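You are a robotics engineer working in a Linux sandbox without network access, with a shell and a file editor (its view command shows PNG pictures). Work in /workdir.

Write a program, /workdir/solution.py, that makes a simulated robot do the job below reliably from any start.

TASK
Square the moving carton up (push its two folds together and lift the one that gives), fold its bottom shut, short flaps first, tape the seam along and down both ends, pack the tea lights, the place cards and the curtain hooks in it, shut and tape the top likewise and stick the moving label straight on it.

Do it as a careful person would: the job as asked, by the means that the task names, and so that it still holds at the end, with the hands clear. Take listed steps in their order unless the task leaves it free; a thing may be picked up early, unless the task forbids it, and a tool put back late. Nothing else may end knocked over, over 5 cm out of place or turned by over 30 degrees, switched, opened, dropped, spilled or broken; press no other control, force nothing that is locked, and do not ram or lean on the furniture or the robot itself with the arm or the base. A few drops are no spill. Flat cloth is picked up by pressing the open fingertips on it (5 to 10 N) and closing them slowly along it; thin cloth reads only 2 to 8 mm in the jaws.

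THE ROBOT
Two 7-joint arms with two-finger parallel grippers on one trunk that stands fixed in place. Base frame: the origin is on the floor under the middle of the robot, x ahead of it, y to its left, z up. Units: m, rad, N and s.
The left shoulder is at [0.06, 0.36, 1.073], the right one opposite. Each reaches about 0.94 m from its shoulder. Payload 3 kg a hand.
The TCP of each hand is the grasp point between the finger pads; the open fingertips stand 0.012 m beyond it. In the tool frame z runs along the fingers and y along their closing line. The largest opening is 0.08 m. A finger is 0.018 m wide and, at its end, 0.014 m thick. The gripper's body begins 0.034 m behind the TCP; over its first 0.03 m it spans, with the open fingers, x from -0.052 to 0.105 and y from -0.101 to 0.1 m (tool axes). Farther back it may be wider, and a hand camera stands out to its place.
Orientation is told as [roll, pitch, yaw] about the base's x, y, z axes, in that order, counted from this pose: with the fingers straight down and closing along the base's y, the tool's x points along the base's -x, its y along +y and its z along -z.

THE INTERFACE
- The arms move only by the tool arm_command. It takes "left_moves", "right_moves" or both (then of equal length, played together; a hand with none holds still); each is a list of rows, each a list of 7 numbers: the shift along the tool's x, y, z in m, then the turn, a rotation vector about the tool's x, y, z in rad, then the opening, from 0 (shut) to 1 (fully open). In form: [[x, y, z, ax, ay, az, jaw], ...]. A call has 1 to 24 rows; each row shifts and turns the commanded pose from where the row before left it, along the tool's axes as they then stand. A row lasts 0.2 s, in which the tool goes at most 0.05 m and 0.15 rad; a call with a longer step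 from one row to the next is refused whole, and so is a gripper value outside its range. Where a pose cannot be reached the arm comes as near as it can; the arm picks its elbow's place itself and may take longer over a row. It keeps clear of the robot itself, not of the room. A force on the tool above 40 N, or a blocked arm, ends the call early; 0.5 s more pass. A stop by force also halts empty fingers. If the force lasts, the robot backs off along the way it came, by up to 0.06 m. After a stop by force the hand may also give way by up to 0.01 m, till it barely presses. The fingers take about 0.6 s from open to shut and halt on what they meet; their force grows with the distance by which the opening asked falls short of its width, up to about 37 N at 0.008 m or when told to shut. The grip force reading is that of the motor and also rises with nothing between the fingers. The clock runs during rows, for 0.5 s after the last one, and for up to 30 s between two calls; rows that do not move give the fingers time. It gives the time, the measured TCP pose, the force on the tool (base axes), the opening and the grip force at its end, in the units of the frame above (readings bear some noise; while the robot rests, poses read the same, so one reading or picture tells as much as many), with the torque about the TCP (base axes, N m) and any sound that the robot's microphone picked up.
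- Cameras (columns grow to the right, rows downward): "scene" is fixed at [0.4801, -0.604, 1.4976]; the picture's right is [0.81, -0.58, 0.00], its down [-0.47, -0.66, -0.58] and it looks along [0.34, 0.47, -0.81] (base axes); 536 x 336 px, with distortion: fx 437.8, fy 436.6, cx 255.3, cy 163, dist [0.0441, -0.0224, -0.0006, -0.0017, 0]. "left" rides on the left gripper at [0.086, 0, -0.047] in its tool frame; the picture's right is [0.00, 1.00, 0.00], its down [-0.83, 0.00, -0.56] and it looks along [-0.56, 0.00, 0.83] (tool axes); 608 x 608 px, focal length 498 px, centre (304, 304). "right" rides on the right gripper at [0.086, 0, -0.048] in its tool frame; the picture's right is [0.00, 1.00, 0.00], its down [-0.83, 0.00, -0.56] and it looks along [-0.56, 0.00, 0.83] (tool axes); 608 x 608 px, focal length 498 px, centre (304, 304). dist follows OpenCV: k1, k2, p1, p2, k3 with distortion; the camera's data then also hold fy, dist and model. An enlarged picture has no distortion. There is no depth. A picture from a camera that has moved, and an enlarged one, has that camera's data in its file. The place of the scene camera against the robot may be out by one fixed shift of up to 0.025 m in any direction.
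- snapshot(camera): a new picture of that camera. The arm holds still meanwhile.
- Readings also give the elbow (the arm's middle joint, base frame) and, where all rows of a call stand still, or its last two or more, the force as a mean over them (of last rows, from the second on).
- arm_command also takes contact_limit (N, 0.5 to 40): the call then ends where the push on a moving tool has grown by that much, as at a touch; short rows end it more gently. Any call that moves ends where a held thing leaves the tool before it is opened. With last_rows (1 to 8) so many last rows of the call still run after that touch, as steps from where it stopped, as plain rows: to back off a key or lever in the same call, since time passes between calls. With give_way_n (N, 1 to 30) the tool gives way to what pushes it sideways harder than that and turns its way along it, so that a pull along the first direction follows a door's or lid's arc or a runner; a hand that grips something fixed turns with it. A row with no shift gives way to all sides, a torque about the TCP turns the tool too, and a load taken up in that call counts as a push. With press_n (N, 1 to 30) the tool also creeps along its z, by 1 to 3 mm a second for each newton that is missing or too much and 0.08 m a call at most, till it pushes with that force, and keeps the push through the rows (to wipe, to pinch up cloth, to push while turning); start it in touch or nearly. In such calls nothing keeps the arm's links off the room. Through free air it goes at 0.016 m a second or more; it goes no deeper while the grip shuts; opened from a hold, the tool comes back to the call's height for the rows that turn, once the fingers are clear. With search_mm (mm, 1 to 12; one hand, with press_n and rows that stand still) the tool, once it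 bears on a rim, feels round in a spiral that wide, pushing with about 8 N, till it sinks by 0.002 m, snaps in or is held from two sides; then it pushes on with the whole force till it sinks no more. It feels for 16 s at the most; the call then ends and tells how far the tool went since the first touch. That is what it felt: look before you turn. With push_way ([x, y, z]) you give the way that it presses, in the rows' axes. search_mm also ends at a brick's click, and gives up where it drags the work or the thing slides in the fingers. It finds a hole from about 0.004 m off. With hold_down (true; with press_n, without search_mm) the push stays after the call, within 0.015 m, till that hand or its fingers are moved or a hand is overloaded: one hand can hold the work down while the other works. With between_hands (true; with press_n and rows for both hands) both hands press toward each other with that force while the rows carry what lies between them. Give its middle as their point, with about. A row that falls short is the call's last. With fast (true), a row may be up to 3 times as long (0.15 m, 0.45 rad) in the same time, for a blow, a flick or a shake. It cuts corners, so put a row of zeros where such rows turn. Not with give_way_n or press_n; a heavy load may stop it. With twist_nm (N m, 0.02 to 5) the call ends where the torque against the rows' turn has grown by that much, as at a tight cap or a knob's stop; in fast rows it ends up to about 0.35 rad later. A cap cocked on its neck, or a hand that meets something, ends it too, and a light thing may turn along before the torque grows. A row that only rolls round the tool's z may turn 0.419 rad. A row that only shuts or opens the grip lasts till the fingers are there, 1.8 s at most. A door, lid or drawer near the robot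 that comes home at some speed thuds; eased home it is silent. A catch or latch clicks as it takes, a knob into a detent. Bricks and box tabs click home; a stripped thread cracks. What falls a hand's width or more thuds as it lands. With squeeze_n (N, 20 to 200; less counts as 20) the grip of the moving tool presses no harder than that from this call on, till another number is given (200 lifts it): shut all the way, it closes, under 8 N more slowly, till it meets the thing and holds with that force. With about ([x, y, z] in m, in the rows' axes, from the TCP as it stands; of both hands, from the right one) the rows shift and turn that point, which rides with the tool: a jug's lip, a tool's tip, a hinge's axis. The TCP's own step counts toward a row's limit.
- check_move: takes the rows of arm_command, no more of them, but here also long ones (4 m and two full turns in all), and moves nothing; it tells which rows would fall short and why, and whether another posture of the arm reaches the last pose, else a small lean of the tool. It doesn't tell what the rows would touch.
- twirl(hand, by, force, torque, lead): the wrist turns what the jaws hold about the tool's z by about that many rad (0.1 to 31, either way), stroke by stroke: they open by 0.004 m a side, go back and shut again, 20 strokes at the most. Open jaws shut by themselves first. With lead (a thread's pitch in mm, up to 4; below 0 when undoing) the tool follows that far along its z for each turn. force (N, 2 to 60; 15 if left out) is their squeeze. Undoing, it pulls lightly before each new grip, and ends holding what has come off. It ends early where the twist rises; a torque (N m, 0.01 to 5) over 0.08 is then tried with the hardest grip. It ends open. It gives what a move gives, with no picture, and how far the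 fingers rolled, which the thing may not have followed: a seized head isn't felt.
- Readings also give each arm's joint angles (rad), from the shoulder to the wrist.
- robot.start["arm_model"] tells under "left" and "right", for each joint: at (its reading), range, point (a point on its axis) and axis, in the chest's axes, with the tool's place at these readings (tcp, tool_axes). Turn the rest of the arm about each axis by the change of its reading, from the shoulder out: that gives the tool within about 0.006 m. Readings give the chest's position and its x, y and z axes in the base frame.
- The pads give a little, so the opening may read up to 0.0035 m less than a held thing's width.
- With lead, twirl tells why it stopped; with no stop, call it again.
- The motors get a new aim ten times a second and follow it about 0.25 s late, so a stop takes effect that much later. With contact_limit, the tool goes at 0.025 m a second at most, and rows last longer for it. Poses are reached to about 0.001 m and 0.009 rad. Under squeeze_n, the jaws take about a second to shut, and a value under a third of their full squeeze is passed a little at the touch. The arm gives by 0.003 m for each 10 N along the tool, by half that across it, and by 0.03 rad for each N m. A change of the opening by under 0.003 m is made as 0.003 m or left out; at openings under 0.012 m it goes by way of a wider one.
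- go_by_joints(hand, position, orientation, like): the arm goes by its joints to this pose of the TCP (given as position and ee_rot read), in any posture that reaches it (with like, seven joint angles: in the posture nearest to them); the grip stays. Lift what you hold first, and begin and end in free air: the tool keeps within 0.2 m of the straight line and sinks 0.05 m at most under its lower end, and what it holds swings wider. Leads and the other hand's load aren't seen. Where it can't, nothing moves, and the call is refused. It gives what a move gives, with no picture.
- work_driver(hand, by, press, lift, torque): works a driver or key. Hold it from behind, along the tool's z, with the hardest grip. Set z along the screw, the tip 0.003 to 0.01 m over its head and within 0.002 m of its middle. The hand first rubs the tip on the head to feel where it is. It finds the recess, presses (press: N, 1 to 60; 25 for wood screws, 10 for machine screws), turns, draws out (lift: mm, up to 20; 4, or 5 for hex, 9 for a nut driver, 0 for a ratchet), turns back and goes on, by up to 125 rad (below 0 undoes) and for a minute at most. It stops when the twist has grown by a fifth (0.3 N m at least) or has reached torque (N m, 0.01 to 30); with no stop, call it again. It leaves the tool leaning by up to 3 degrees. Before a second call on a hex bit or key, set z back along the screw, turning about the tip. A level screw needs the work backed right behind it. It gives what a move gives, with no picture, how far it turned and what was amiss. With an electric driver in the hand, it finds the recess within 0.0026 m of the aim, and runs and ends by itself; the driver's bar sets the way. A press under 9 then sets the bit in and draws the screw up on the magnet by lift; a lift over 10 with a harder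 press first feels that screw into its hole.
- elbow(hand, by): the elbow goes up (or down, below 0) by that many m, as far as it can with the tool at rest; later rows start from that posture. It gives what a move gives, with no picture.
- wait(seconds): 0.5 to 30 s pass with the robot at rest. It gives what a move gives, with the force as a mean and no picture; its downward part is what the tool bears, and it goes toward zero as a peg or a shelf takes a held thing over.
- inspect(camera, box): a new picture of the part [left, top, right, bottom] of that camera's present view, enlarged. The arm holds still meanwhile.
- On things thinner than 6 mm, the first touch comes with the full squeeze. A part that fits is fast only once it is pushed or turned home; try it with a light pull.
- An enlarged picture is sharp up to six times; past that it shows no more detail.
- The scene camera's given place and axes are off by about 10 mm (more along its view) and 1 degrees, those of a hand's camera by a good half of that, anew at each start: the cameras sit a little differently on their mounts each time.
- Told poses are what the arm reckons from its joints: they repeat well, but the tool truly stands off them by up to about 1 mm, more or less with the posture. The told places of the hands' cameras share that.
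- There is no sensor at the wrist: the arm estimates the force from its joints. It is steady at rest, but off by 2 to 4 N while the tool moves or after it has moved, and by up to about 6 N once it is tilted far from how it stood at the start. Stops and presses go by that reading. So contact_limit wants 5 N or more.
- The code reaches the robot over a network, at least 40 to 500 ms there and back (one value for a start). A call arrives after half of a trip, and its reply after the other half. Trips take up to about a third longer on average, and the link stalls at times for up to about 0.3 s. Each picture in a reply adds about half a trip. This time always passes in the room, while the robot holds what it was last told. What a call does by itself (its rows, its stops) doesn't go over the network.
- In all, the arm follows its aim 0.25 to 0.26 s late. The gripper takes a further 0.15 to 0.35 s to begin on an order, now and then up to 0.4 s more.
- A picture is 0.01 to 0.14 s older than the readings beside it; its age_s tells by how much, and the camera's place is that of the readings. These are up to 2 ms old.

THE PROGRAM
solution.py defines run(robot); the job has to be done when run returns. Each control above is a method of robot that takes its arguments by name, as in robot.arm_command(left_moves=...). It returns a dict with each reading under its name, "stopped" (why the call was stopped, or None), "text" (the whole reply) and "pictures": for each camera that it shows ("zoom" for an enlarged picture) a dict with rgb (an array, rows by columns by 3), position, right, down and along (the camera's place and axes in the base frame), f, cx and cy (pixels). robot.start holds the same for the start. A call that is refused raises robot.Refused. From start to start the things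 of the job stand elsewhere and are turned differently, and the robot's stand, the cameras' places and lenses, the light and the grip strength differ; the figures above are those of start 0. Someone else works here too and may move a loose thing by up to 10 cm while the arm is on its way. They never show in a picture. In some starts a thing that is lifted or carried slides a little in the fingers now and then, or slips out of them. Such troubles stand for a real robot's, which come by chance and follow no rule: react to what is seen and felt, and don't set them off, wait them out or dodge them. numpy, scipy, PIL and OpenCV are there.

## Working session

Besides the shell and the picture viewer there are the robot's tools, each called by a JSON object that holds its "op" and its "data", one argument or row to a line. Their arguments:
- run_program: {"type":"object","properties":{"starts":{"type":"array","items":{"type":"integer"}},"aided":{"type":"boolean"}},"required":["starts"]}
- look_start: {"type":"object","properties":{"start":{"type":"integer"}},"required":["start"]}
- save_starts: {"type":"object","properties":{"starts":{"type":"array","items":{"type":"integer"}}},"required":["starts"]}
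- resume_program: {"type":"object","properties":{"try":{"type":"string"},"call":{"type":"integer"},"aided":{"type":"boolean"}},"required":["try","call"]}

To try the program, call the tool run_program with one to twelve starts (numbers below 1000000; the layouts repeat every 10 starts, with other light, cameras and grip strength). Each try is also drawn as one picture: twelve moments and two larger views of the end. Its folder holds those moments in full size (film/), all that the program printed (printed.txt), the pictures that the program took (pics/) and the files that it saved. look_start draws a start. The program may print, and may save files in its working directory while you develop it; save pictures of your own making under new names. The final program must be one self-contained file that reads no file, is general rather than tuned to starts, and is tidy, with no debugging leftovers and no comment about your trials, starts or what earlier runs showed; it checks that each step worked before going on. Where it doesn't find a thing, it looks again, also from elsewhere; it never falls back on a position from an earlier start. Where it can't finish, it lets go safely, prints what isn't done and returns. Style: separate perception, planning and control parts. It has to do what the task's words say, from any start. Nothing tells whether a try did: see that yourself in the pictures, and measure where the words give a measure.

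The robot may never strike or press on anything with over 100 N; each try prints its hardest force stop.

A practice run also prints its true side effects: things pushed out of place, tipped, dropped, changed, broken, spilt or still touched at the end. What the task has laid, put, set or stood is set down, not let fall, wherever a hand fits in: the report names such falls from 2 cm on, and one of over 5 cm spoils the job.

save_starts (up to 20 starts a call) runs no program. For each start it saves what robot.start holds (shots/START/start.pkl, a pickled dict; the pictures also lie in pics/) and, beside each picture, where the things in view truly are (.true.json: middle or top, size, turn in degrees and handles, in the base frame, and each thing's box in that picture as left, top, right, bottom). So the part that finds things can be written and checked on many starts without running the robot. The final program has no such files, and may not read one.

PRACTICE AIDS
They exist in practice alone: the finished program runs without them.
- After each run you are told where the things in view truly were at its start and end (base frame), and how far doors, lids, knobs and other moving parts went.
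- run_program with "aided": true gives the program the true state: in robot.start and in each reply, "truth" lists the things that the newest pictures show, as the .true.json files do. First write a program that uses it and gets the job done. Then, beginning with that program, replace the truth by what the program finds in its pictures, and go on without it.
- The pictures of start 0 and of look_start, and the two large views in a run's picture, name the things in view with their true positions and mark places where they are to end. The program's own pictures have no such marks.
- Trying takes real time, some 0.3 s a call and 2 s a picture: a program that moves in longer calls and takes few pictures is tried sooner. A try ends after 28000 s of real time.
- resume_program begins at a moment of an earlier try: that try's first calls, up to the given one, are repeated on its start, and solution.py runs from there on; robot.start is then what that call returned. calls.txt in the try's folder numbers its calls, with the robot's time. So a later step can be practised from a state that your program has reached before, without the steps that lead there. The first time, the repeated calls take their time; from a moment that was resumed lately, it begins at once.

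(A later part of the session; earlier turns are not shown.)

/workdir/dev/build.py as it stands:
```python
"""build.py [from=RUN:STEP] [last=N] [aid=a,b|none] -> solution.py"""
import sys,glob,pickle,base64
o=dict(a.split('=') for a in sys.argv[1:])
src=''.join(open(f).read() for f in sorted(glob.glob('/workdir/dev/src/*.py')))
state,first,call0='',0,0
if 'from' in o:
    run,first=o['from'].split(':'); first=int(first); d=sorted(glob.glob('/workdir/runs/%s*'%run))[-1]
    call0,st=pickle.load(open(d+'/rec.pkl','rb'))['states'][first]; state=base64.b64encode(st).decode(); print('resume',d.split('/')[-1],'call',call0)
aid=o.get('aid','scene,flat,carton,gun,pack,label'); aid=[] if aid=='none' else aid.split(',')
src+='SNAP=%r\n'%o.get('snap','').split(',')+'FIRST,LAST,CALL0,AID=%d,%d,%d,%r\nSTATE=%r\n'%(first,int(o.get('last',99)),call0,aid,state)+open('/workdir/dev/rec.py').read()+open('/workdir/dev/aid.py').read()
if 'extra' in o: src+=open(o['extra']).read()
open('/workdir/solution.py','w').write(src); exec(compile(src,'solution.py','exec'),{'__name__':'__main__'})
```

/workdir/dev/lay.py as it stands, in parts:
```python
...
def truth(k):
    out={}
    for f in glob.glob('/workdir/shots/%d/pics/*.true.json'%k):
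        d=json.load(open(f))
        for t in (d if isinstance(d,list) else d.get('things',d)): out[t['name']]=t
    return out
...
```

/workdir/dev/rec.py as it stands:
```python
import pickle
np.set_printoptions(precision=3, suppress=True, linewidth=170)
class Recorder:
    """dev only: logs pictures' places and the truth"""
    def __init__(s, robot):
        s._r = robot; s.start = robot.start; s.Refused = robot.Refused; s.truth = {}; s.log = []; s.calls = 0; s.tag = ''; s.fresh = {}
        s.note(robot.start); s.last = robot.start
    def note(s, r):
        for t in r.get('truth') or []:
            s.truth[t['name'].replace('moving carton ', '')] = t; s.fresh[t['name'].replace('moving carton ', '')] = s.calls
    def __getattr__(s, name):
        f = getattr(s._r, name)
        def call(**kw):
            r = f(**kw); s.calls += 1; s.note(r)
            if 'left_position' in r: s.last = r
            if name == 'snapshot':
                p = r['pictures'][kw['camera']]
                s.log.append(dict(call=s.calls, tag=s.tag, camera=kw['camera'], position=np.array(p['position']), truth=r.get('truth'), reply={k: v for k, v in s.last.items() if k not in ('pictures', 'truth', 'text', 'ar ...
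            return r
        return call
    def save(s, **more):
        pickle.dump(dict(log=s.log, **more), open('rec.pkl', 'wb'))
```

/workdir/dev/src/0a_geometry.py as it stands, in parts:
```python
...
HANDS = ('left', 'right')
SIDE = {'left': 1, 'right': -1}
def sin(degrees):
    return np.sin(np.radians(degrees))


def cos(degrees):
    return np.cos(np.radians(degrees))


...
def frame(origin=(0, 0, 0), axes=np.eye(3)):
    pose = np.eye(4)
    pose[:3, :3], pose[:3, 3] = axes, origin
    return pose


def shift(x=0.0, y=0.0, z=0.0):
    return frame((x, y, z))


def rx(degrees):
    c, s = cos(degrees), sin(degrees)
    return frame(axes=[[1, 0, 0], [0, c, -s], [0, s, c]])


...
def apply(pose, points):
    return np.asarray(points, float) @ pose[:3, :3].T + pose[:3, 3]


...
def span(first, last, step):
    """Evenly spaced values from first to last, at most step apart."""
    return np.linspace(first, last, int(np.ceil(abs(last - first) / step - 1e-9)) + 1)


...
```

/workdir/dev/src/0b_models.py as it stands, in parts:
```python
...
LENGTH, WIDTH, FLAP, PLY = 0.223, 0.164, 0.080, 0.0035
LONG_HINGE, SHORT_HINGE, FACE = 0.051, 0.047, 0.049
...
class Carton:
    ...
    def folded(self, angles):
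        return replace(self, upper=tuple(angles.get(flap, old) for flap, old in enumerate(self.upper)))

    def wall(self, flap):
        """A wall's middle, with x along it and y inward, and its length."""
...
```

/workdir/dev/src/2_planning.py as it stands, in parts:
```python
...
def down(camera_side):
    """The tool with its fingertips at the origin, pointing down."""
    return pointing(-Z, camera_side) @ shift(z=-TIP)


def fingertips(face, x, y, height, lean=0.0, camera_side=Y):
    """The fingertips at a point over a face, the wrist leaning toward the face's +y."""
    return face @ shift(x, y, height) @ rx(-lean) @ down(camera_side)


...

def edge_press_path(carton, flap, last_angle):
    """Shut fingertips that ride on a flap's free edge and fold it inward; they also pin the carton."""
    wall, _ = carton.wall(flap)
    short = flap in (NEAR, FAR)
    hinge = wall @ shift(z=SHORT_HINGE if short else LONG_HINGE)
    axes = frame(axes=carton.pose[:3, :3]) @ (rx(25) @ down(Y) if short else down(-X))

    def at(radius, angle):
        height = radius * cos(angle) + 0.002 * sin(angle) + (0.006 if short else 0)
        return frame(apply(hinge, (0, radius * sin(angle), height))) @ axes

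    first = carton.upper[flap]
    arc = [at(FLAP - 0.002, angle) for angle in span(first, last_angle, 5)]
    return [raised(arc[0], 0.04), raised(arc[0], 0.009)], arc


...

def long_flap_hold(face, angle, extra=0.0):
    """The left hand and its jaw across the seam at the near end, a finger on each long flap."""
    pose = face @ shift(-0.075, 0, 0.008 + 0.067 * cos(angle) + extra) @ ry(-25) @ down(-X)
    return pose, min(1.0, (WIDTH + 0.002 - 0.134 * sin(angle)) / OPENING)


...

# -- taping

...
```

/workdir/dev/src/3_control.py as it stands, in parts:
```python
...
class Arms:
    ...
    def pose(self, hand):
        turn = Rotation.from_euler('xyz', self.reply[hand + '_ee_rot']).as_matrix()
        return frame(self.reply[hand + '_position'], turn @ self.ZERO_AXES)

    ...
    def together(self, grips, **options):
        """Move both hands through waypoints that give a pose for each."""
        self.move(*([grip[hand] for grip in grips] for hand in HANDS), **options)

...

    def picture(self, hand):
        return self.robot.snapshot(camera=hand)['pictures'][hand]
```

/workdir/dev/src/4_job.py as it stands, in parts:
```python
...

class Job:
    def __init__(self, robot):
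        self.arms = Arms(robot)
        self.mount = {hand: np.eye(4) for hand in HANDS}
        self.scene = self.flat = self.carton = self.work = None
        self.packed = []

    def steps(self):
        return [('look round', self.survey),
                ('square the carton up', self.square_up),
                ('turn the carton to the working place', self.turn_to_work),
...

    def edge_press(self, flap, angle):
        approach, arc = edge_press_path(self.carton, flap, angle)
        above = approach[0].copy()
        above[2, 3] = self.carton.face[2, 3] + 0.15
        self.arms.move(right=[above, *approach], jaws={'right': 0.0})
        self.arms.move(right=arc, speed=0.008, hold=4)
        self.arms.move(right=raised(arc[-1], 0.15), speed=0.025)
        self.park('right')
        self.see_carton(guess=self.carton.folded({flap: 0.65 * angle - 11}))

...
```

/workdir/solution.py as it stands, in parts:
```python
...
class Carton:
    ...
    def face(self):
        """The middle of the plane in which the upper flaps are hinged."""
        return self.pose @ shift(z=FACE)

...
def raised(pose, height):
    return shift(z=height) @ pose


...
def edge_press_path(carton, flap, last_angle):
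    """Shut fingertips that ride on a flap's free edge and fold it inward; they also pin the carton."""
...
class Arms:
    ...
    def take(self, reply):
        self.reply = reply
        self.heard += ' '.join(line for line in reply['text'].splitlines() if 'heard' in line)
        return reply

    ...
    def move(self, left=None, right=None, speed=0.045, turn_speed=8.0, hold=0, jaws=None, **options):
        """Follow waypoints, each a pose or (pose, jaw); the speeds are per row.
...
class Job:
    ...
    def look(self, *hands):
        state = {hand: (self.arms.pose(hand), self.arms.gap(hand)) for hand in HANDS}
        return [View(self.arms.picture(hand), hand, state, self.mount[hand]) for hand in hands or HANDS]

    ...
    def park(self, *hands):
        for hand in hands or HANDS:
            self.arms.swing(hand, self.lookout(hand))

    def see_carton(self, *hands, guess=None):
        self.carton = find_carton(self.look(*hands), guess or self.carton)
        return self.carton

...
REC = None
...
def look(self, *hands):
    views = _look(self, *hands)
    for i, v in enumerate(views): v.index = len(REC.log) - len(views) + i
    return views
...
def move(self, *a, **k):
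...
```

```bash
cd /workdir; for r in 026 027 028; do echo "== $r"; head -1 runs/$r*/calls.txt; sed -n '/^def run/,$p' runs/$r*/solution.py | cut -c1-220; grep SEE runs/$r*/printed.txt | cut -c1-150; done
```

```text
== 026
1 3.2 s arm_command
def run(robot):
    A=Arms(robot); A.snap('left')
    C,th=cframe(A)
    for k,t in A.truth.items():
        if 'pivot' in t: print(k,ap(inv(C),t['pivot']),ap(inv(C),t['centre']),t['now'])
    A.move(left=tool((0.6,0.2,1.1),-Z,x=-X),quiet=True)
    sg=-1
    P=lambda s,h: fing(C,sg*(0.11-s),0,h+0.004,-25,1)
    arc=lambda b: P(0.078*np.sin(b*D),0.078*np.cos(b*D)+0.002*np.sin(b*D))
    A.move(right=[P(0.2,0.11),P(0,0.11),P(0,0.087)],quiet=True); A.move(right=[arc(b) for b in range(0,91,5)],v=0.01,keep=True,hold=2); A.snap('right')
    A.move(right=P(0.11,0.085),quiet=True); A.move(rj=1,hold=2,quiet=True); A.snap('right')
    C,th=cframe(A)
    A.move(right=P(0.11,0.002),v=0.01,hold=2); A.snap('right')
    Lp=lambda r,b,lean=80: fing(C,-0.04,0.081-r*np.sin(b*D)+0.002*np.cos(b*D),0.002+r*np.cos(b*D)+0.011*np.sin(b*D),lean,1)
    A.move(left=[tr(0,0.08,0.12)@Lp(0.05,0),tr(0,0.02,0)@Lp(0.05,0)],lj=0,check=True); A.snap('right')
    for a in (15,30,45):
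        A.move(left=[Lp(0.05,b) for b in (a-15,a-10,a-5,a)],v=0.008,hold=2,keep=True); A.snap('right')
        if A.last['stopped']: break
    A.snap('scene')
   SEE bbf=-0 btf=1 bw=92 fbf=-1 ftf=0 lbf=60 ltf=-0 lw=88 rbf=-0 rw=88 [([0.712, -0.109, 0.871], 171.0, 90)]
   SEE bbf=-4 btf=1 bw=91 fbf=-1 ftf=1 lbf=60 lw=89 rbf=88 rtf=-0 rw=89 [([0.707, -0.108, 0.871], 171.0, 90)]
   SEE bbf=-1 btf=1 bw=91 fbf=-1 ftf=1 lbf=60 lw=89 rbf=44 rtf=-0 rw=89 [([0.73, -0.113, 0.871], 171.0, 90)]
   SEE bbf=-2 btf=1 bw=92 fbf=-1 ftf=1 lbf=86 lw=88 rbf=86 rtf=-0 rw=88 [([0.744, -0.117, 0.871], 170.0, 90)]
   SEE bbf=-2 btf=2 bw=92 fbf=-1 ftf=1 lbf=87 lw=88 rbf=86 rtf=-0 rw=88 [([0.745, -0.118, 0.871], 170.0, 90)]
   SEE bbf=-2 btf=3 bw=92 fbf=6 ftf=1 lbf=87 lw=88 rbf=86 rtf=-0 rw=88 [([0.745, -0.121, 0.872], 170.0, 90)]
   SEE bbf=-2 btf=5 bw=92 fbf=10 ftf=-0 lbf=87 lw=88 rbf=86 rtf=-0 rw=88 [([0.743, -0.128, 0.871], 171.0, 90)]
   SEE bbf=-1 btf=8 bw=92 fbf=10 ftf=-3 lbf=87 lw=88 rbf=86 rtf=-0 rw=88 [([0.742, -0.138, 0.871], 172.0, 90)]
   SEE bbf=-1 btf=8 bw=92 fbf=10 ftf=-3 lbf=87 lw=88 rbf=86 rtf=-0 rw=88 [([0.742, -0.138, 0.871], 172.0, 90)]
== 027
1 3.2 s arm_command
def run(robot):
    A=Arms(robot); A.snap('left')
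    C,th=cframe(A)
    A.move(left=tool((0.6,0.2,1.1),-Z,x=-X),quiet=True)
    sg=-1
    P=lambda s,h: fing(C,sg*(0.111-s),0,h+0.004,-25,1)
    arc=lambda b: P(0.078*np.sin(b*D),0.078*np.cos(b*D)+0.002*np.sin(b*D))
    A.move(right=[P(0.2,0.11),P(0,0.11),P(0,0.087)],quiet=True); A.move(right=[arc(b) for b in range(0,101,5)],v=0.01,keep=True,hold=10); A.snap('right')
    A.move(right=[P(0.08,0.03),P(0.08,0.07),P(0.11,0.085)],quiet=True); A.move(rj=1,hold=2,quiet=True); A.snap('right')
    C,th=cframe(A)
    A.move(right=P(0.111,-0.007),v=0.01,hold=2); A.snap('right')
    C,th=cframe(A)
    Lp=lambda r,b,lean=80: fing(C,-0.04,0.083-r*np.sin(b*D)+0.002*np.cos(b*D),0.002+r*np.cos(b*D)+0.011*np.sin(b*D),lean,1)
    A.move(left=[tr(0,0.08,0.12)@Lp(0.05,0),tr(0,0.02,0)@Lp(0.05,0)],lj=0)
    for a in (15,30,45):
        A.move(left=[Lp(0.05,b) for b in (a-15,a-10,a-5,a)],v=0.008,hold=2,keep=True); A.snap('right')
        if A.last['stopped']: break
    A.snap('scene')
   SEE bbf=-0 btf=1 bw=92 fbf=-1 ftf=0 lbf=60 ltf=-0 lw=88 rbf=-0 rw=88 [([0.712, -0.109, 0.871], 171.0, 90)]
   SEE bbf=-2 btf=4 bw=90 fbf=-1 ftf=1 lbf=68 lw=90 rbf=98 rtf=-0 rw=90 [([0.703, -0.112, 0.871], 171.0, 90)]
   SEE bbf=-2 btf=2 bw=90 fbf=-1 ftf=1 lbf=60 ltf=-0 lw=90 rbf=54 rw=90 [([0.705, -0.112, 0.871], 171.0, 90)]
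   SEE bbf=-4 btf=2 bw=90 fbf=-1 ftf=1 lbf=95 ltf=-0 lw=90 rbf=93 rw=90 [([0.691, -0.112, 0.871], 172.0, 90)]
   SEE bbf=-2 btf=3 bw=91 fbf=8 ftf=1 lbf=96 ltf=-0 lw=89 rbf=94 rw=89 [([0.69, -0.115, 0.872], 173.0, 90)]
   SEE bbf=-2 btf=4 bw=92 fbf=10 ftf=0 lbf=96 ltf=-0 lw=88 rbf=94 rw=88 [([0.689, -0.123, 0.871], 176.0, 90)]
   SEE bbf=-1 btf=8 bw=92 fbf=14 ftf=-3 lbf=96 ltf=-0 lw=88 rbf=94 rw=88 [([0.688, -0.13, 0.871], 176.0, 90)]
   SEE bbf=-1 btf=8 bw=92 fbf=14 ftf=-3 lbf=96 ltf=-0 lw=88 rbf=94 rw=88 [([0.688, -0.13, 0.871], 176.0, 90)]
== 028
1 3.2 s arm_command
def run(robot):
    A=Arms(robot); A.snap('right')
    C,th=cframe(A)
    A.move(right=fing(C,0,-0.008,-0.001,-28,1),v=0.01,hold=2); A.snap('right')
    C,th=cframe(A)
    Lp=lambda r,b,lean=80: fing(C,-0.05,0.083-r*np.sin(b*D)+0.002*np.cos(b*D),0.002+r*np.cos(b*D)+0.011*np.sin(b*D),lean,1)
    A.move(left=[tr(0,0.08,0.12)@Lp(0.072,0),tr(0,0.02,0)@Lp(0.072,0)],lj=0)
    for a in (10,20,30,40):
        A.move(left=[Lp(0.072,b) for b in (a-10,a-5,a)],v=0.008,hold=2,keep=True); A.snap('right')
        if A.last['stopped']: break
   SEE bbf=-4 btf=2 bw=90 fbf=-1 ftf=1 lbf=95 ltf=-0 lw=90 rbf=93 rw=90 [([0.691, -0.112, 0.871], 172.0, 90)]
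   SEE bbf=-7 btf=5 bw=90 fbf=-1 ftf=1 lbf=95 ltf=-0 lw=90 rbf=94 rw=90 [([0.675, -0.121, 0.871], 173.0, 90)]
   SEE bbf=-6 btf=5 bw=90 fbf=8 ftf=1 lbf=96 ltf=-0 lw=90 rbf=95 rw=90 [([0.674, -0.121, 0.872], 173.0, 90)]
   SEE bbf=-2 btf=5 bw=92 fbf=11 ftf=1 lbf=97 ltf=-0 lw=88 rbf=95 rw=88 [([0.673, -0.127, 0.873], 176.0, 91)]
   SEE bbf=-1 btf=6 bw=92 fbf=15 ftf=0 lbf=96 ltf=-0 lw=88 rbf=95 rw=88 [([0.671, -0.133, 0.871], 178.0, 90)]
   SEE bbf=-1 btf=6 bw=92 fbf=26 ftf=0 lbf=96 ltf=-0 lw=88 rbf=95 rw=88 [([0.671, -0.132, 0.871], 178.0, 90)]
```

```bash
cd /workdir; for r in 029 030 031 032; do echo "== $r"; sed -n '/^def run/,$p' runs/$r*/solution.py | cut -c1-240; grep SEE runs/$r*/printed.txt | cut -c1-130; done
```

```text
== 029
def run(robot):
    A=Arms(robot); A.snap('right')
    C,th=cframe(A)
    A.move(right=fing(C,0,-0.004,0.07,-27,1),v=0.02,quiet=True)
    A.move(right=fing(C,0,-0.004,-0.001,-27,1),v=0.01,hold=2); A.snap('right')
    C,th=cframe(A)
    Lp=lambda r,b,lean=80: fing(C,0,0.083-r*np.sin(b*D)+0.002*np.cos(b*D),0.002+r*np.cos(b*D)+0.011*np.sin(b*D),lean,1)
    rr=lambda b: 0.074-0.019*min(b,45)/45
    A.move(left=[tr(0,0.08,0.12)@Lp(0.074,0),tr(0,0.02,0)@Lp(0.074,0)],lj=0)
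    for a in (15,30,45):
        A.move(left=[Lp(rr(b),b) for b in (a-15,a-10,a-5,a)],v=0.008,hold=2,keep=True); A.snap('right')
        if A.last['stopped']: return
    A.move(right=[fing(C,0,-0.015,0.03,-27,1),fing(C,0,-0.03,0.10,-27,1)],v=0.02); A.snap('right')
    C,th=cframe(A)
    A.move(left=[Lp(r,b,l) for r,b,l in ((0.055,55,75),(0.055,70,65),(0.055,88,55))],v=0.008,hold=2,keep=True); A.snap('right')
   SEE bbf=-2 btf=2 bw=90 fbf=-1 ftf=1 lbf=60 ltf=-0 lw=90 rbf=54 rw=90 [([0.705, -0.112, 0.871], 171.0, 90)]
   SEE bbf=-7 btf=4 bw=88 fbf=-1 ftf=1 lbf=92 ltf=-0 lw=92 rbf=91 rw=92 [([0.687, -0.115, 0.871], 172.0, 90)]
   SEE bbf=-6 btf=4 bw=88 fbf=10 ftf=0 lbf=92 ltf=-0 lw=92 rbf=92 rw=92 [([0.687, -0.117, 0.871], 172.0, 90)]
   SEE bbf=-5 btf=6 bw=88 fbf=22 ftf=-1 lbf=92 ltf=-0 lw=92 rbf=92 rw=92 [([0.687, -0.119, 0.871], 172.0, 90)]
   SEE bbf=-4 btf=6 bw=88 fbf=36 ftf=-1 lbf=92 ltf=-0 lw=92 rbf=92 rw=92 [([0.687, -0.119, 0.871], 172.0, 90)]
   SEE bbf=-1 bw=90 fbf=13 ftf=-1 lbf=79 ltf=-0 lw=90 rbf=78 rtf=-0 rw=90 [([0.684, -0.142, 0.871], 171.0, 90)]
   SEE bbf=-1 bw=90 fbf=12 ftf=-1 lbf=79 ltf=-0 lw=90 rbf=77 rtf=-0 rw=90 [([0.674, -0.198, 0.871], 171.0, 90)]
== 030
def run(robot):
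    A=Arms(robot); A.snap('right')
    C,th=cframe(A)
    Lp=lambda r,b,lean=80: fing(C,0,0.083-r*np.sin(b*D)+0.002*np.cos(b*D),0.002+r*np.cos(b*D)+0.009*np.sin(b*D),lean,1)
    for r,b,l in ((0.052,60,80),(0.048,75,77),(0.046,85,75)):
        A.move(left=Lp(r,b,l),v=0.008,hold=2); A.snap('right')
    A.move(right=[fing(C,0,-0.015,0.03,-27,1),fing(C,0,-0.03,0.12,-27,1)],v=0.02); A.snap('right')
    C,th=cframe(A)
    Rp=lambda r,b,lean=-80: fing(C,0,-0.083+r*np.sin(b*D)-0.002*np.cos(b*D),0.002+r*np.cos(b*D)+0.009*np.sin(b*D),lean,1)
    A.move(right=[fing(C,0,-0.11,0.12,-50,1),Rp(0.074,-18)],rj=0)
    A.move(right=[Rp(0.074-0.028*b/88,b,-80+b/5) for b in range(0,89,8)],v=0.01,hold=2); A.snap('right')
    A.move(right=[Rp(0.055,55),Rp(0.07,30),fing(C,0,-0.15,0.15,-45,1)],left=[Lp(0.055,55),Lp(0.07,30),fing(C,0,0.15,0.15,45,1)],v=0.02); A.snap('right','left')
   SEE bbf=-4 bw=88 fbf=36 ftf=-1 lbf=92 ltf=-0 [([0.687, -0.119, 0.871], 172.0, 90)]
== 031
def run(robot):
    A=Arms(robot); A.snap('right')
    C,th=cframe(A)
    Lp=lambda r,b,lean=80: fing(C,0,0.083-r*np.sin(b*D)+0.002*np.cos(b*D),0.002+r*np.cos(b*D)+0.009*np.sin(b*D),lean,1)
    for r,b,l in ((0.052,60,80),(0.048,75,77),(0.046,85,75)):
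        A.move(left=Lp(r,b,l),v=0.008,hold=2); A.snap('right')
    A.move(right=[fing(C,0,-0.015,0.03,-27,1),fing(C,0,-0.03,0.12,-27,1)],v=0.02); A.snap('right')
    C,th=cframe(A)
    Rp=lambda r,b,lean=-80: fing(C,0,-0.083+r*np.sin(b*D)-0.002*np.cos(b*D),0.002+r*np.cos(b*D)+0.009*np.sin(b*D),lean,1)
    A.move(right=[fing(C,0,-0.11,0.12,-50,1),Rp(0.074,-18)],rj=0)
    A.move(right=[Rp(0.074-0.028*b/88,b,-80+b/5) for b in range(0,89,8)],v=0.01,hold=2); A.snap('right')
    A.move(right=[Rp(0.055,55),Rp(0.07,30),fing(C,0,-0.15,0.15,-45,1)],left=[Lp(0.055,55),Lp(0.07,30),fing(C,0,0.15,0.15,45,1)],v=0.02); A.snap('right','left')
   SEE bbf=-4 fbf=36 ftf=-1 rtf=-0 [([0.687, -0.119, 0.871], 172.0, 90)]
   SEE bbf=-4 fbf=63 ftf=-1 rtf=-0 [([0.687, -0.119, 0.871], 172.0, 90)]
   SEE bbf=-4 bw=88 fbf=74 ftf=-1 lbf=92 rbf=92 rtf=-0 [([0.687, -0.119, 0.871], 172.0, 90)]
   SEE bbf=-5 bw=88 fbf=76 ftf=-2 lbf=94 rbf=94 rtf=-0 [([0.687, -0.12, 0.871], 172.0, 90)]
   SEE bbf=-1 btf=4 bw=88 fbf=57 ftf=-9 lbf=86 lw=92 rbf=89 rtf=-0 rw=92 [([0.672, -0.151, 0.871], 170.0, 90)]
   SEE bbf=86 fbf=55 ftf=-9 lbf=90 rbf=89 rtf=-0 [([0.672, -0.152, 0.871], 170.0, 90)]
   SEE bbf=41 btf=1 bw=90 fbf=38 ftf=-1 lbf=86 lw=90 rbf=86 rtf=-0 rw=90 [([0.664, -0.169, 0.871], 171.0, 90)]
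== 032
def run(robot):
    A=Arms(robot); A.snap('left')
    C,th=cframe(A)
    G=tr(0.654,-0.504,0.769)@rz(-11-90)@tr(0.04,0.238,0)
    g=G@GRIP
    A.move(right=[tr(0,0,0.25)@g,tr(0,0,0.05)@g],rj=0.8,quiet=True); A.move(right=g,v=0.02,quiet=True); A.move(rj=0,hold=4)
    A.move(right=tr(0,0,0.03)@g,v=0.004,hold=2); A.snap('right',show=('red tape gun',))
    A.move(right=tr(0,0,0.3)@g,v=0.02,hold=2); A.snap('right',show=('red tape gun',))
    print(A.truth['red tape gun'], ap(A.pose('right')@inv(GRIP),(-0.04,-0.238,0)))
    H=lambda h: C@tool((-0.075,0,h+0.012),-Z,x=-X)
    A.move(left=[H(0.13),H(0.075)],lj=0.7,quiet=True)
    A.move(left=H(0.04),lj=0.5,v=0.01,quiet=True); A.move(left=H(0.002),lj=0.35,v=0.01,hold=2); A.snap('left')
    C,th=cframe(A); s=-C[:3,0]
    gp=lambda x,h,psi: gunpose(ap(C,(x,0,h)),psi,s)@GRIP
    A.move(right=[tr(0,-0.2,0)@gp(0.15,0.05,40),tr(0,-0.1,0)@gp(0.15,0.05,97),gp(0.145,0.05,97),gp(0.14,-0.04,97)],w=0.1,v=0.03); A.snap('left','right','scene',show=('red tape gun','moving carton'))
    print(A.truth['red tape gun'], ap(A.pose('right')@inv(GRIP),(-0.04,-0.238,0)))
   SEE bbf=41 fbf=38 ftf=-1 lw=90 rtf=-0 rw=90 [([0.664, -0.169, 0.871], 171.0, 90)]
   SEE bbf=41 fbf=38 ftf=-1 lw=90 rtf=-0 rw=90 [([0.749, -0.505, 0.797], -11.0, 0)]
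   SEE bbf=41 btf=1 bw=90 fbf=38 ftf=-1 ltf=-0 lw=90 rtf=-0 rw=90 [([0.748, -0.503, 1.067], -11.0, 0)]
   SEE bbf=41 bw=90 fbf=42 ftf=-2 lbf=86 lw=90 rbf=86 rtf=-0 rw=90 [([0.657, -0.184, 0.871], 175.0, 90)]
   SEE bbf=40 bw=90 fbf=40 ftf=-2 lbf=86 lw=90 rbf=86 rtf=-0 rw=90 [([0.656, -0.186, 0.871], 176.0, 90), ([0.84, -0.28, 1.025], 6.
```

```bash
cd /workdir; for r in 024 025; do echo "== $r"; sed -n '/^def run/,$p' runs/$r*/solution.py | cut -c1-240; grep SEE runs/$r*/printed.txt | cut -c1-130; done | tail -32
cat > dev/x1.py <<'E'
def fold_flaps(self):
    arms = self.arms
    def flaps(tag):
        self.look('left'); print(tag, {k.split()[0]: round(v['now'], 1) for k, v in REC.truth.items() if 'bottom flap' in k and REC.fresh[k] == REC.calls})
    for flap, angle, wait in ((FAR, 100, 20), (NEAR, 112, 0.5), (NEAR, 112, 10)):
        approach, arc = edge_press_path(self.carton, flap, angle)
        above = approach[0].copy(); above[2, 3] = self.carton.face[2, 3] + 0.15
        arms.move(right=[above, *approach], jaws={'right': 0.0})
        arms.move(right=arc, speed=0.008, hold=2); flaps('down')
        arms.take(REC.wait(seconds=wait))
        arms.move(right=raised(arc[-1], 0.15), speed=0.025); flaps('up')
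        self.park('right'); self.see_carton()
    arms.take(REC.wait(seconds=30)); flaps('later')
Job.fold_flaps = fold_flaps
E
python3 dev/build.py from=051:3 last=4 extra=dev/x1.py
```

```text
   SEE bbf=-0 btf=1 bw=92 fbf=-1 ftf=0 lbf=60 ltf=-0 lw=88 rbf=-1 rtf=0 rw=88 [([0.711, -0.109, 0.871], 172.0, 90)]
   SEE bbf=0 btf=2 bw=92 fbf=-1 ftf=-0 lbf=74 ltf=-0 lw=88 rbf=58 rtf=0 rw=88 [([0.672, -0.103, 0.894], 172.0, 90)]
   SEE bbf=2 btf=2 bw=91 fbf=-1 ftf=-0 lbf=75 ltf=-0 lw=89 rbf=61 rtf=0 rw=89 [([0.67, -0.103, 0.894], 173.0, 90)]
   SEE bbf=1 btf=3 bw=91 fbf=-1 ftf=1 lbf=72 ltf=-0 lw=89 rbf=60 rtf=0 rw=89 [([0.669, -0.102, 0.892], 173.0, 90)]
   SEE bbf=1 btf=3 bw=91 fbf=-1 ftf=2 lbf=72 ltf=-0 lw=89 rbf=61 rtf=0 rw=89 [([0.667, -0.101, 0.891], 175.0, 90)]
   SEE bbf=0 btf=1 bw=92 fbf=-1 ftf=2 lbf=60 ltf=-0 lw=88 rbf=26 rtf=-0 rw=88 [([0.684, -0.102, 0.871], 175.0, 90)]
== 025
def run(robot):
    A=Arms(robot); A.snap('left')
    A.move(left=tool((0.6,0.2,1.1),-Z,x=-X),quiet=True)
    C,th=cframe(A); sg=-1
    P=lambda s,h: fing(C,sg*(0.11-s),0,h+0.004,-25,1)
    arc=lambda b: P(0.078*np.sin(b*D),0.078*np.cos(b*D)+0.002*np.sin(b*D))
    A.move(right=[P(0.2,0.11),P(0,0.11),P(0,0.087)],quiet=True); A.move(right=[arc(b) for b in range(0,86,5)],v=0.01,keep=True,hold=2); A.snap('right')
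    A.move(right=[P(0.075,0.06),P(0.03,0.06),P(0.028,0.04)],quiet=True)
    A.move(right=[P(0.035,0.007),P(0.035,-0.008)],v=0.008,hold=2,keep=True); A.snap('right')
    A.move(right=[P(0.04,0.11),lookat((0.55,-0.36,1.15),(0.69,-0.19,0.92))],quiet=True); A.snap('right')
    C,th=cframe(A)
    P=lambda s,h: fing(C,0,0.081-s,h+0.003,20,1)
    arc=lambda b: P(0.078*np.sin(b*D),0.004+0.078*np.cos(b*D)+0.002*np.sin(b*D))
    A.move(left=[P(0,0.12),P(0,0.09)],lj=1,quiet=True)
    for a in (15,30,50,70,88):
        A.move(left=[arc(b) for b in (a-15,a-10,a-5,a)],v=0.008,hold=2,keep=True); A.snap('right')
        if A.last['stopped']: break
   SEE bbf=-0 btf=1 bw=92 fbf=-1 ftf=0 lbf=60 ltf=-0 lw=88 rbf=-0 rw=88 [([0.712, -0.109, 0.871], 171.0, 90)]
   SEE bbf=-2 btf=2 bw=91 fbf=-1 ftf=1 lbf=60 lw=89 rbf=82 rtf=0 rw=89 [([0.708, -0.11, 0.871], 171.0, 90)]
   SEE bbf=-2 btf=1 bw=90 fbf=-1 ftf=1 lbf=66 lw=90 rbf=96 rtf=-0 rw=90 [([0.661, -0.103, 0.871], 174.0, 90)]
   SEE bbf=-2 btf=1 bw=90 fbf=-1 lbf=60 ltf=0 lw=90 rbf=49 rtf=-0 rw=90 [([0.663, -0.103, 0.871], 174.0, 90)]
   SEE bbf=-2 bw=91 fbf=4 ftf=-0 lbf=60 ltf=0 lw=89 rbf=49 rtf=-0 rw=89 [([0.662, -0.115, 0.871], 174.0, 90)]
   SEE bbf=-2 bw=90 fbf=4 ftf=-9 lbf=60 ltf=0 lw=90 rbf=49 rtf=-0 rw=90 [([0.661, -0.132, 0.871], 174.0, 90)]
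   SEE bbf=-2 bw=90 fbf=4 ftf=-19 lbf=60 ltf=1 lw=90 rbf=49 rtf=-0 rw=90 [([0.661, -0.15, 0.867], 174.0, 90)]
   SEE bbf=-1 bw=91 fbf=2 ftf=-8 lbf=60 ltf=0 lw=89 rbf=49 rtf=-0 rw=89 [([0.661, -0.156, 0.871], 174.0, 90)]
resume 051_start20 call 57
```

{"op": "resume_program", "data": {
  "try": "051_start20",
  "call": 57,
  "aided": true
}}

```text
start 20: the program ran to its end; ended at 203 s after 31 calls; force stops 0; side effects: none; picture: runs/053_start20/film.png
truly, at the start (base frame, m): moving carton middle [0.738, -0.127, 0.742], turned -94.0 degrees; tea lights middle [0.657, 0.07, 0.77], turned -7.0 degrees; moving carton inside top [0.693, -0.124, 0.823], turned -94.0 degrees; place cards middle [0.636, 0.19, 0.764], turned -93.0 degrees; curtain hooks middle [0.721, 0.186, 0.766], turned -84.0 degrees; moving label middle [0.851, 0.138, 0.824], turned -89.0 degrees; moving carton back bottom flap middle [0.637, -0.281, 0.751], turned to 0.0 degrees (shut 90.0, open 0.0); moving carton back wall middle [0.728, -0.286, 0.751], turned to 178.0 degrees (shut 90.0, open 0.0); moving carton front bottom flap middle [0.647, -0.121, 0.742], turned to 0.0 degrees (shut 90.0, open 0.0); moving carton left bottom flap middle [0.652, -0.091, 0.748], turned to 0.0 degrees (shut 90.0, open 0.0); black felt board middle [0.771, 0.147, 0.744], turned -89.0 degrees; moving carton left wall middle [0.74, -0.097, 0.748], turned to 2.0 degrees (shut 90.0, open 0.0); moving carton back top flap middle [0.819, -0.292, 0.751], turned to 0.0 degrees (shut 90.0, open 0.0); label feeder middle [0.877, 0.138, 0.786], turned -89.0 degrees; red tape gun middle [0.749, -0.506, 0.769], turned -11.0 degrees; moving carton front top flap middle [0.829, -0.132, 0.742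], turned to 0.0 degrees (shut 90.0, open 0.0)
truly, at the end (base frame, m): moving carton middle [0.661, -0.159, 0.871], turned -178.0 degrees; tea lights middle [0.657, 0.07, 0.77], turned -7.0 degrees; moving carton inside top [0.664, -0.241, 0.916], turned -178.0 degrees; place cards middle [0.636, 0.19, 0.764], turned -93.0 degrees; curtain hooks middle [0.721, 0.186, 0.766], turned -84.0 degrees; moving label middle [0.851, 0.138, 0.824], turned -89.0 degrees; moving carton back bottom flap middle [0.674, -0.323, 0.963], turned to -1.5 degrees (shut 90.0, open 0.0); moving carton front bottom flap middle [0.661, -0.159, 0.963], turned to -0.2 degrees (shut 90.0, open 0.0); moving carton right bottom flap middle [0.592, -0.242, 0.937], turned to 62.7 degrees (shut 90.0, open 0.0); moving carton back wall middle [0.674, -0.322, 0.871], turned to 87.9 degrees (shut 90.0, open 0.0); moving carton right wall middle [0.556, -0.245, 0.871], turned to 92.1 degrees (shut 90.0, open 0.0); moving carton left bottom flap middle [0.744, -0.239, 0.939], turned to 58.9 degrees (shut 90.0, open 0.0)
truly, parts that move: moving carton back bottom flap turns from 90 (shut) to 0 (open) degrees: 0 at the start, -3.9 to 0.4 on the way, -1.5 at the end; moving carton back wall turns from 90 (shut) to 0 (open) degrees: 178 at the start, 86.6 to 178 on the way, 87.9 at the end; moving carton front bottom flap turns from 90 (shut) to 0 (open) degrees: 0 at the start, -0.2 to 0 on the way, -0.2 at the end; moving carton left bottom flap turns from 90 (shut) to 0 (open) degrees: 0 at the start, 0 to 99 on the way, 58.9 at the end; moving carton left wall turns from 90 (shut) to 0 (open) degrees: 2 at the start, 2 to 93.4 on the way, 92.1 at the end; moving carton back top flap turns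 from 90 (shut) to 0 (open) degrees: 0 at the start, -0.2 to 5.4 on the way, 1.6 at the end; moving carton front top flap turns from 90 (shut) to 0 (open) degrees: 0 at the start, 0 to 0.8 on the way, 0.7 at the end; moving carton right bottom flap turns from 90 (shut) to 0 (open) degrees: -0 at the start, -0 to 105.1 on the way, 62.7 at the end
== 3 fold the bottom shut (call 57, 89 s)
down {'back': -3.8, 'front': 0.0, 'left': 98.8, 'right': -0.0}
up {'back': -1.5, 'front': 0.0, 'left': 58.9, 'right': -0.0}
  carton (0.684 -0.231 0.871|2) off [  6 -11] corner 88 [0, 58, 0, -1] tilt 90
   #69 fold_flaps:1258  r F[ 6  4 20] e[ 3 -2 10] 
down {'back': -3.8, 'front': -0.2, 'left': 73.3, 'right': 104.3}
up {'back': -1.4, 'front': -0.2, 'left': 58.9, 'right': 56.9}
  carton (0.674 -0.238 0.871|2) off [-11  -6] corner 91 [56, 58, 0, -1] tilt 90
   #78 fold_flaps:1258  r F[ 4  1 22] e[ 4 -2 10] 
down {'back': -1.1, 'front': -0.2, 'left': 73.0, 'right': 105.0}
up {'back': -1.5, 'front': -0.2, 'left': 58.9, 'right': 62.7}
  carton (0.667 -0.241 0.871|2) off [-7 -3] corner 92 [62, 58, 0, -1] tilt 90
later {'back': -1.5, 'front': -0.2, 'left': 58.9, 'right': 62.7}
```

```bash
cd /workdir; python3 - <<'E'
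p='dev/src/2_planning.py'; s=open(p).read()
a=s.index("def edge_press_path"); b=s.index("def long_flap_hold")
s=s[:a]+'''def crease_path(carton, flap):
    """Shut fingertips that ride on a short flap's free edge and fold it in; they also pin the carton."""
    hinge = carton.wall(flap)[0] @ shift(z=SHORT_HINGE)
    axes = frame(axes=carton.pose[:3, :3]) @ rx(25) @ down(Y)

    def at(angle, radius=FLAP - 0.002):
        return frame(apply(hinge, (0, radius * sin(angle), radius * cos(angle) + 0.002 * sin(angle) + 0.006))) @ axes

    arc = [at(angle) for angle in span(carton.upper[flap], 100, 5)]
    above = raised(arc[0], carton.face[2, 3] + 0.15 - arc[0][2, 3])
    return [above, raised(arc[0], 0.009)], arc


def short_flap_hold(face, height=-0.001):
    """The open right hand on the free edges of both short flaps."""
    return fingertips(face, 0, -0.004, height, -27)


def long_flap_push(face, hand, angle):
    """A nearly level hand on the outside of the long flap on its side."""
    radius = np.interp(angle, (0, 45, 60, 75), (0.074, 0.055, 0.052, 0.048))
    across = WIDTH / 2 + 0.001 - radius * sin(angle) + 0.002 * cos(angle)
    height = 0.002 + radius * cos(angle) + 0.010 * sin(angle)
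    return fingertips(face, 0, SIDE[hand] * across, height, SIDE[hand] * np.interp(angle, (60, 88), (80, 70)))


def beside_long_flap(face, hand):
    """The way of a hand from above to the outside of its long flap."""
    upright = long_flap_push(face, hand, 0)
    return [shift(0, SIDE[hand] * 0.05, 0.12) @ upright, shift(y=SIDE[hand] * 0.05) @ upright]


'''+s[b:]
open(p,'w').write(s)
p='dev/src/4_job.py'; s=open(p).read()
a=s.index("    def edge_press(self"); b=s.index("    # -- taping")
s=s[:a]+'''    def crease(self, flap):
        approach, arc = crease_path(self.carton, flap)
        self.arms.move(right=approach, jaws={'right': 0.0})
        self.arms.move(right=arc, speed=0.008)
        self.arms.wait(SETTING_TIME)
        self.arms.move(right=raised(arc[-1], 0.15), speed=0.025)
        self.park('right')
        self.see_carton(guess=self.carton.folded({flap: 59}))

    def tuck_short_flaps(self):
        """Hold the short flaps down and catch them under the left long flap."""
        arms, face = self.arms, self.carton.face
        arms.move(right=[short_flap_hold(face, 0.15), short_flap_hold(face, 0.06)], jaws={'right': 1.0})
        arms.move(right=short_flap_hold(face), speed=0.008, hold=2)
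        face = self.see_carton('left', guess=self.carton.folded({NEAR: 90, FAR: 90})).face
        approach = beside_long_flap(face, 'left')
        arms.move(left=approach, jaws={'left': 0.0})
        arms.move(left=[long_flap_push(face, 'left', angle) for angle in span(self.carton.upper[LEFT] - 10, 75, 5)], speed=0.008)
        arms.wait(SETTING_TIME)
        arms.move(left=[long_flap_push(face, 'left', 45), long_flap_push(face, 'left', 20), *approach[::-1]], speed=0.02)
        arms.move(right=[fingertips(face, 0, -0.015, 0.03, -27), fingertips(face, 0, -0.025, 0.15, -27)], speed=0.02)
        self.park()
        self.see_carton(guess=self.carton.folded({NEAR: 86, FAR: 86, LEFT: 38}))

    def fold_long_flaps(self):
        """Push both long flaps at once, so that the carton stays where it is."""
        arms, carton = self.arms, self.carton
        approach = {hand: beside_long_flap(carton.face, hand) for hand in HANDS}
        arms.move(**approach, jaws=dict.fromkeys(HANDS, 0.0))
        first = {'left': carton.upper[LEFT] - 5, 'right': carton.upper[RIGHT] - 5}
        arms.together([{hand: long_flap_push(carton.face, hand, first[hand] + share * (88 - first[hand])) for hand in HANDS}
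                       for share in span(0, 1, 0.06)], speed=0.008)
        arms.wait(SETTING_TIME)
        arms.move(**{hand: [long_flap_push(carton.face, hand, angle) for angle in (60, 45, 25)] + approach[hand][::-1]
                     for hand in HANDS}, speed=0.02)
        self.park()
        self.see_carton(guess=carton.folded({LEFT: 48, RIGHT: 48}))

    def fold_flaps(self):
        for flap in (FAR, NEAR):
            self.crease(flap)
        self.tuck_short_flaps()
        self.fold_long_flaps()

'''+s[b:]
s=s.replace("\n\nclass Job:","SETTING_TIME = 20  # s: a fold that is held springs back less\n\n\nclass Job:")
open(p,'w').write(s)
p='dev/src/3_control.py'; s=open(p).read()
s=s.replace("    def picture(self, hand):","    def wait(self, seconds):\n        self.take(self.robot.wait(seconds=seconds))\n\n    def picture(self, hand):")
open(p,'w').write(s)
E
python3 dev/build.py from=051:3 last=6
```

```text
resume 051_start20 call 57
```

{"op": "resume_program", "data": {
  "try": "051_start20",
  "call": 57,
  "aided": true
}}

```text
start 20: the program ran to its end; ended at 274 s after 46 calls; force stops 0; side effects: tape gun is still touched; picture: runs/054_start20/film.png
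truly, at the start (base frame, m): moving carton middle [0.738, -0.127, 0.742], turned -94.0 degrees; tea lights middle [0.657, 0.07, 0.77], turned -7.0 degrees; moving carton inside top [0.693, -0.124, 0.823], turned -94.0 degrees; place cards middle [0.636, 0.19, 0.764], turned -93.0 degrees; curtain hooks middle [0.721, 0.186, 0.766], turned -84.0 degrees; moving label middle [0.851, 0.138, 0.824], turned -89.0 degrees; moving carton back bottom flap middle [0.637, -0.281, 0.751], turned to 0.0 degrees (shut 90.0, open 0.0); moving carton back wall middle [0.728, -0.286, 0.751], turned to 178.0 degrees (shut 90.0, open 0.0); moving carton front bottom flap middle [0.647, -0.121, 0.742], turned to 0.0 degrees (shut 90.0, open 0.0); moving carton left bottom flap middle [0.652, -0.091, 0.748], turned to 0.0 degrees (shut 90.0, open 0.0); black felt board middle [0.771, 0.147, 0.744], turned -89.0 degrees; moving carton left wall middle [0.74, -0.097, 0.748], turned to 2.0 degrees (shut 90.0, open 0.0); moving carton back top flap middle [0.819, -0.292, 0.751], turned to 0.0 degrees (shut 90.0, open 0.0); label feeder middle [0.877, 0.138, 0.786], turned -89.0 degrees; red tape gun middle [0.749, -0.506, 0.769], turned -11.0 degrees; moving carton front top flap middle [0.829, -0.132, 0.742], turned to 0.0 degrees (shut 90.0, open 0.0)
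truly, at the end (base frame, m): moving carton middle [0.679, -0.152, 0.871], turned -178.0 degrees; tea lights middle [0.657, 0.07, 0.77], turned -7.0 degrees; place cards middle [0.636, 0.19, 0.764], turned -93.0 degrees; curtain hooks middle [0.721, 0.186, 0.766], turned -84.0 degrees; moving label middle [0.851, 0.138, 0.824], turned -89.0 degrees; red tape gun middle [0.855, -0.338, 1.101], turned 4.0 degrees; moving carton back bottom flap middle [0.681, -0.291, 0.955], turned to 36.1 degrees (shut 90.0, open 0.0); moving carton left bottom flap middle [0.752, -0.231, 0.92], turned to 87.7 degrees (shut 90.0, open 0.0); moving carton front bottom flap middle [0.68, -0.182, 0.948], turned to 49.6 degrees (shut 90.0, open 0.0); moving carton left wall middle [0.792, -0.23, 0.871], turned to 89.1 degrees (shut 90.0, open 0.0); moving carton back wall middle [0.682, -0.315, 0.871], turned to 90.9 degrees (shut 90.0, open 0.0); moving carton right bottom flap middle [0.609, -0.236, 0.92], turned to 86.8 degrees (shut 90.0, open 0.0); moving carton left top flap middle [0.792, -0.23, 0.784], turned to -0.0 degrees (shut 90.0, open 0.0); moving carton right wall middle [0.569, -0.237, 0.871], turned to 89.1 degrees (shut 90.0, open 0.0); carton leaflet middle [1.077, -0.267, 0.873], turned -102.0 degrees; moving carton front top flap middle [0.679, -0.157, 0.78], turned to 6.6 degrees (shut 90.0, open 0.0)
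truly, parts that move: moving carton back bottom flap turns from 90 (shut) to 0 (open) degrees: 0 at the start, -6.5 to 64.5 on the way, 36.1 at the end; moving carton back wall turns from 90 (shut) to 0 (open) degrees: 178 at the start, 86.6 to 178 on the way, 90.9 at the end; moving carton front bottom flap turns from 90 (shut) to 0 (open) degrees: 0 at the start, 0 to 85.9 on the way, 49.6 at the end; moving carton left bottom flap turns from 90 (shut) to 0 (open) degrees: 0 at the start, 0 to 99 on the way, 87.7 at the end; moving carton left wall turns from 90 (shut) to 0 (open) degrees: 2 at the start, 2 to 93.4 on the way, 89.1 at the end; moving carton back top flap turns from 90 (shut) to 0 (open) degrees: 0 at the start, -7.2 to 6.7 on the way, 0.7 at the end; moving carton front top flap turns from 90 (shut) to 0 (open) degrees: 0 at the start, -0.8 to 16.8 on the way, 6.6 at the end; moving carton right bottom flap turns from 90 (shut) to 0 (open) degrees: -0 at the start, -0 to 98.5 on the way, 86.8 at the end
== 3 fold the bottom shut (call 57, 89 s)
  carton (0.685 -0.230 0.871|2) off [  7 -10] corner 88 [0, 58, 0, -1] tilt 90
  carton (0.679 -0.237 0.871|2) off [-7 -7] corner 90 [58, 58, 0, -1] tilt 90
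   #73 tuck_short_flaps:938  r F[1 2 6] e[ 1 -1  2] 
  carton (0.682 -0.243 0.871|2) off [ 2 -6] corner 89 [93, 93, 0, -6] tilt 90
   #76 tuck_short_flaps:942  l F[-4  3  7] e[2 1 4] 
  carton (0.683 -0.262 0.871|2) off [  1 -19] corner 89 [85, 86, 37, -1] tilt 90
   #86 fold_long_flaps:955  l F[-4  1  6] e[-1 -1  2] r F[ 2 -2 18] e[ 1 -2  7] 
  carton (0.681 -0.234 0.871|2) off [-1 28] corner 89 [86, 87, 49, 36] tilt 90
== 4 tape the bottom (call 93, 256 s)
  gun (0.879 -0.593 0.769|-102) guess (0.880 -0.588 0.769|-101)
FAILED Trouble('the right hand fell short by 0.112 m and 6 degrees') [('tape', 1000), ('move', 1247), ('move', 762)] [ 0.2  0.   0.5  1.7  0.   1.3 -0.3] [-0.2  1.2 -0.2  0.5  1.7  1.9  1.3]
```

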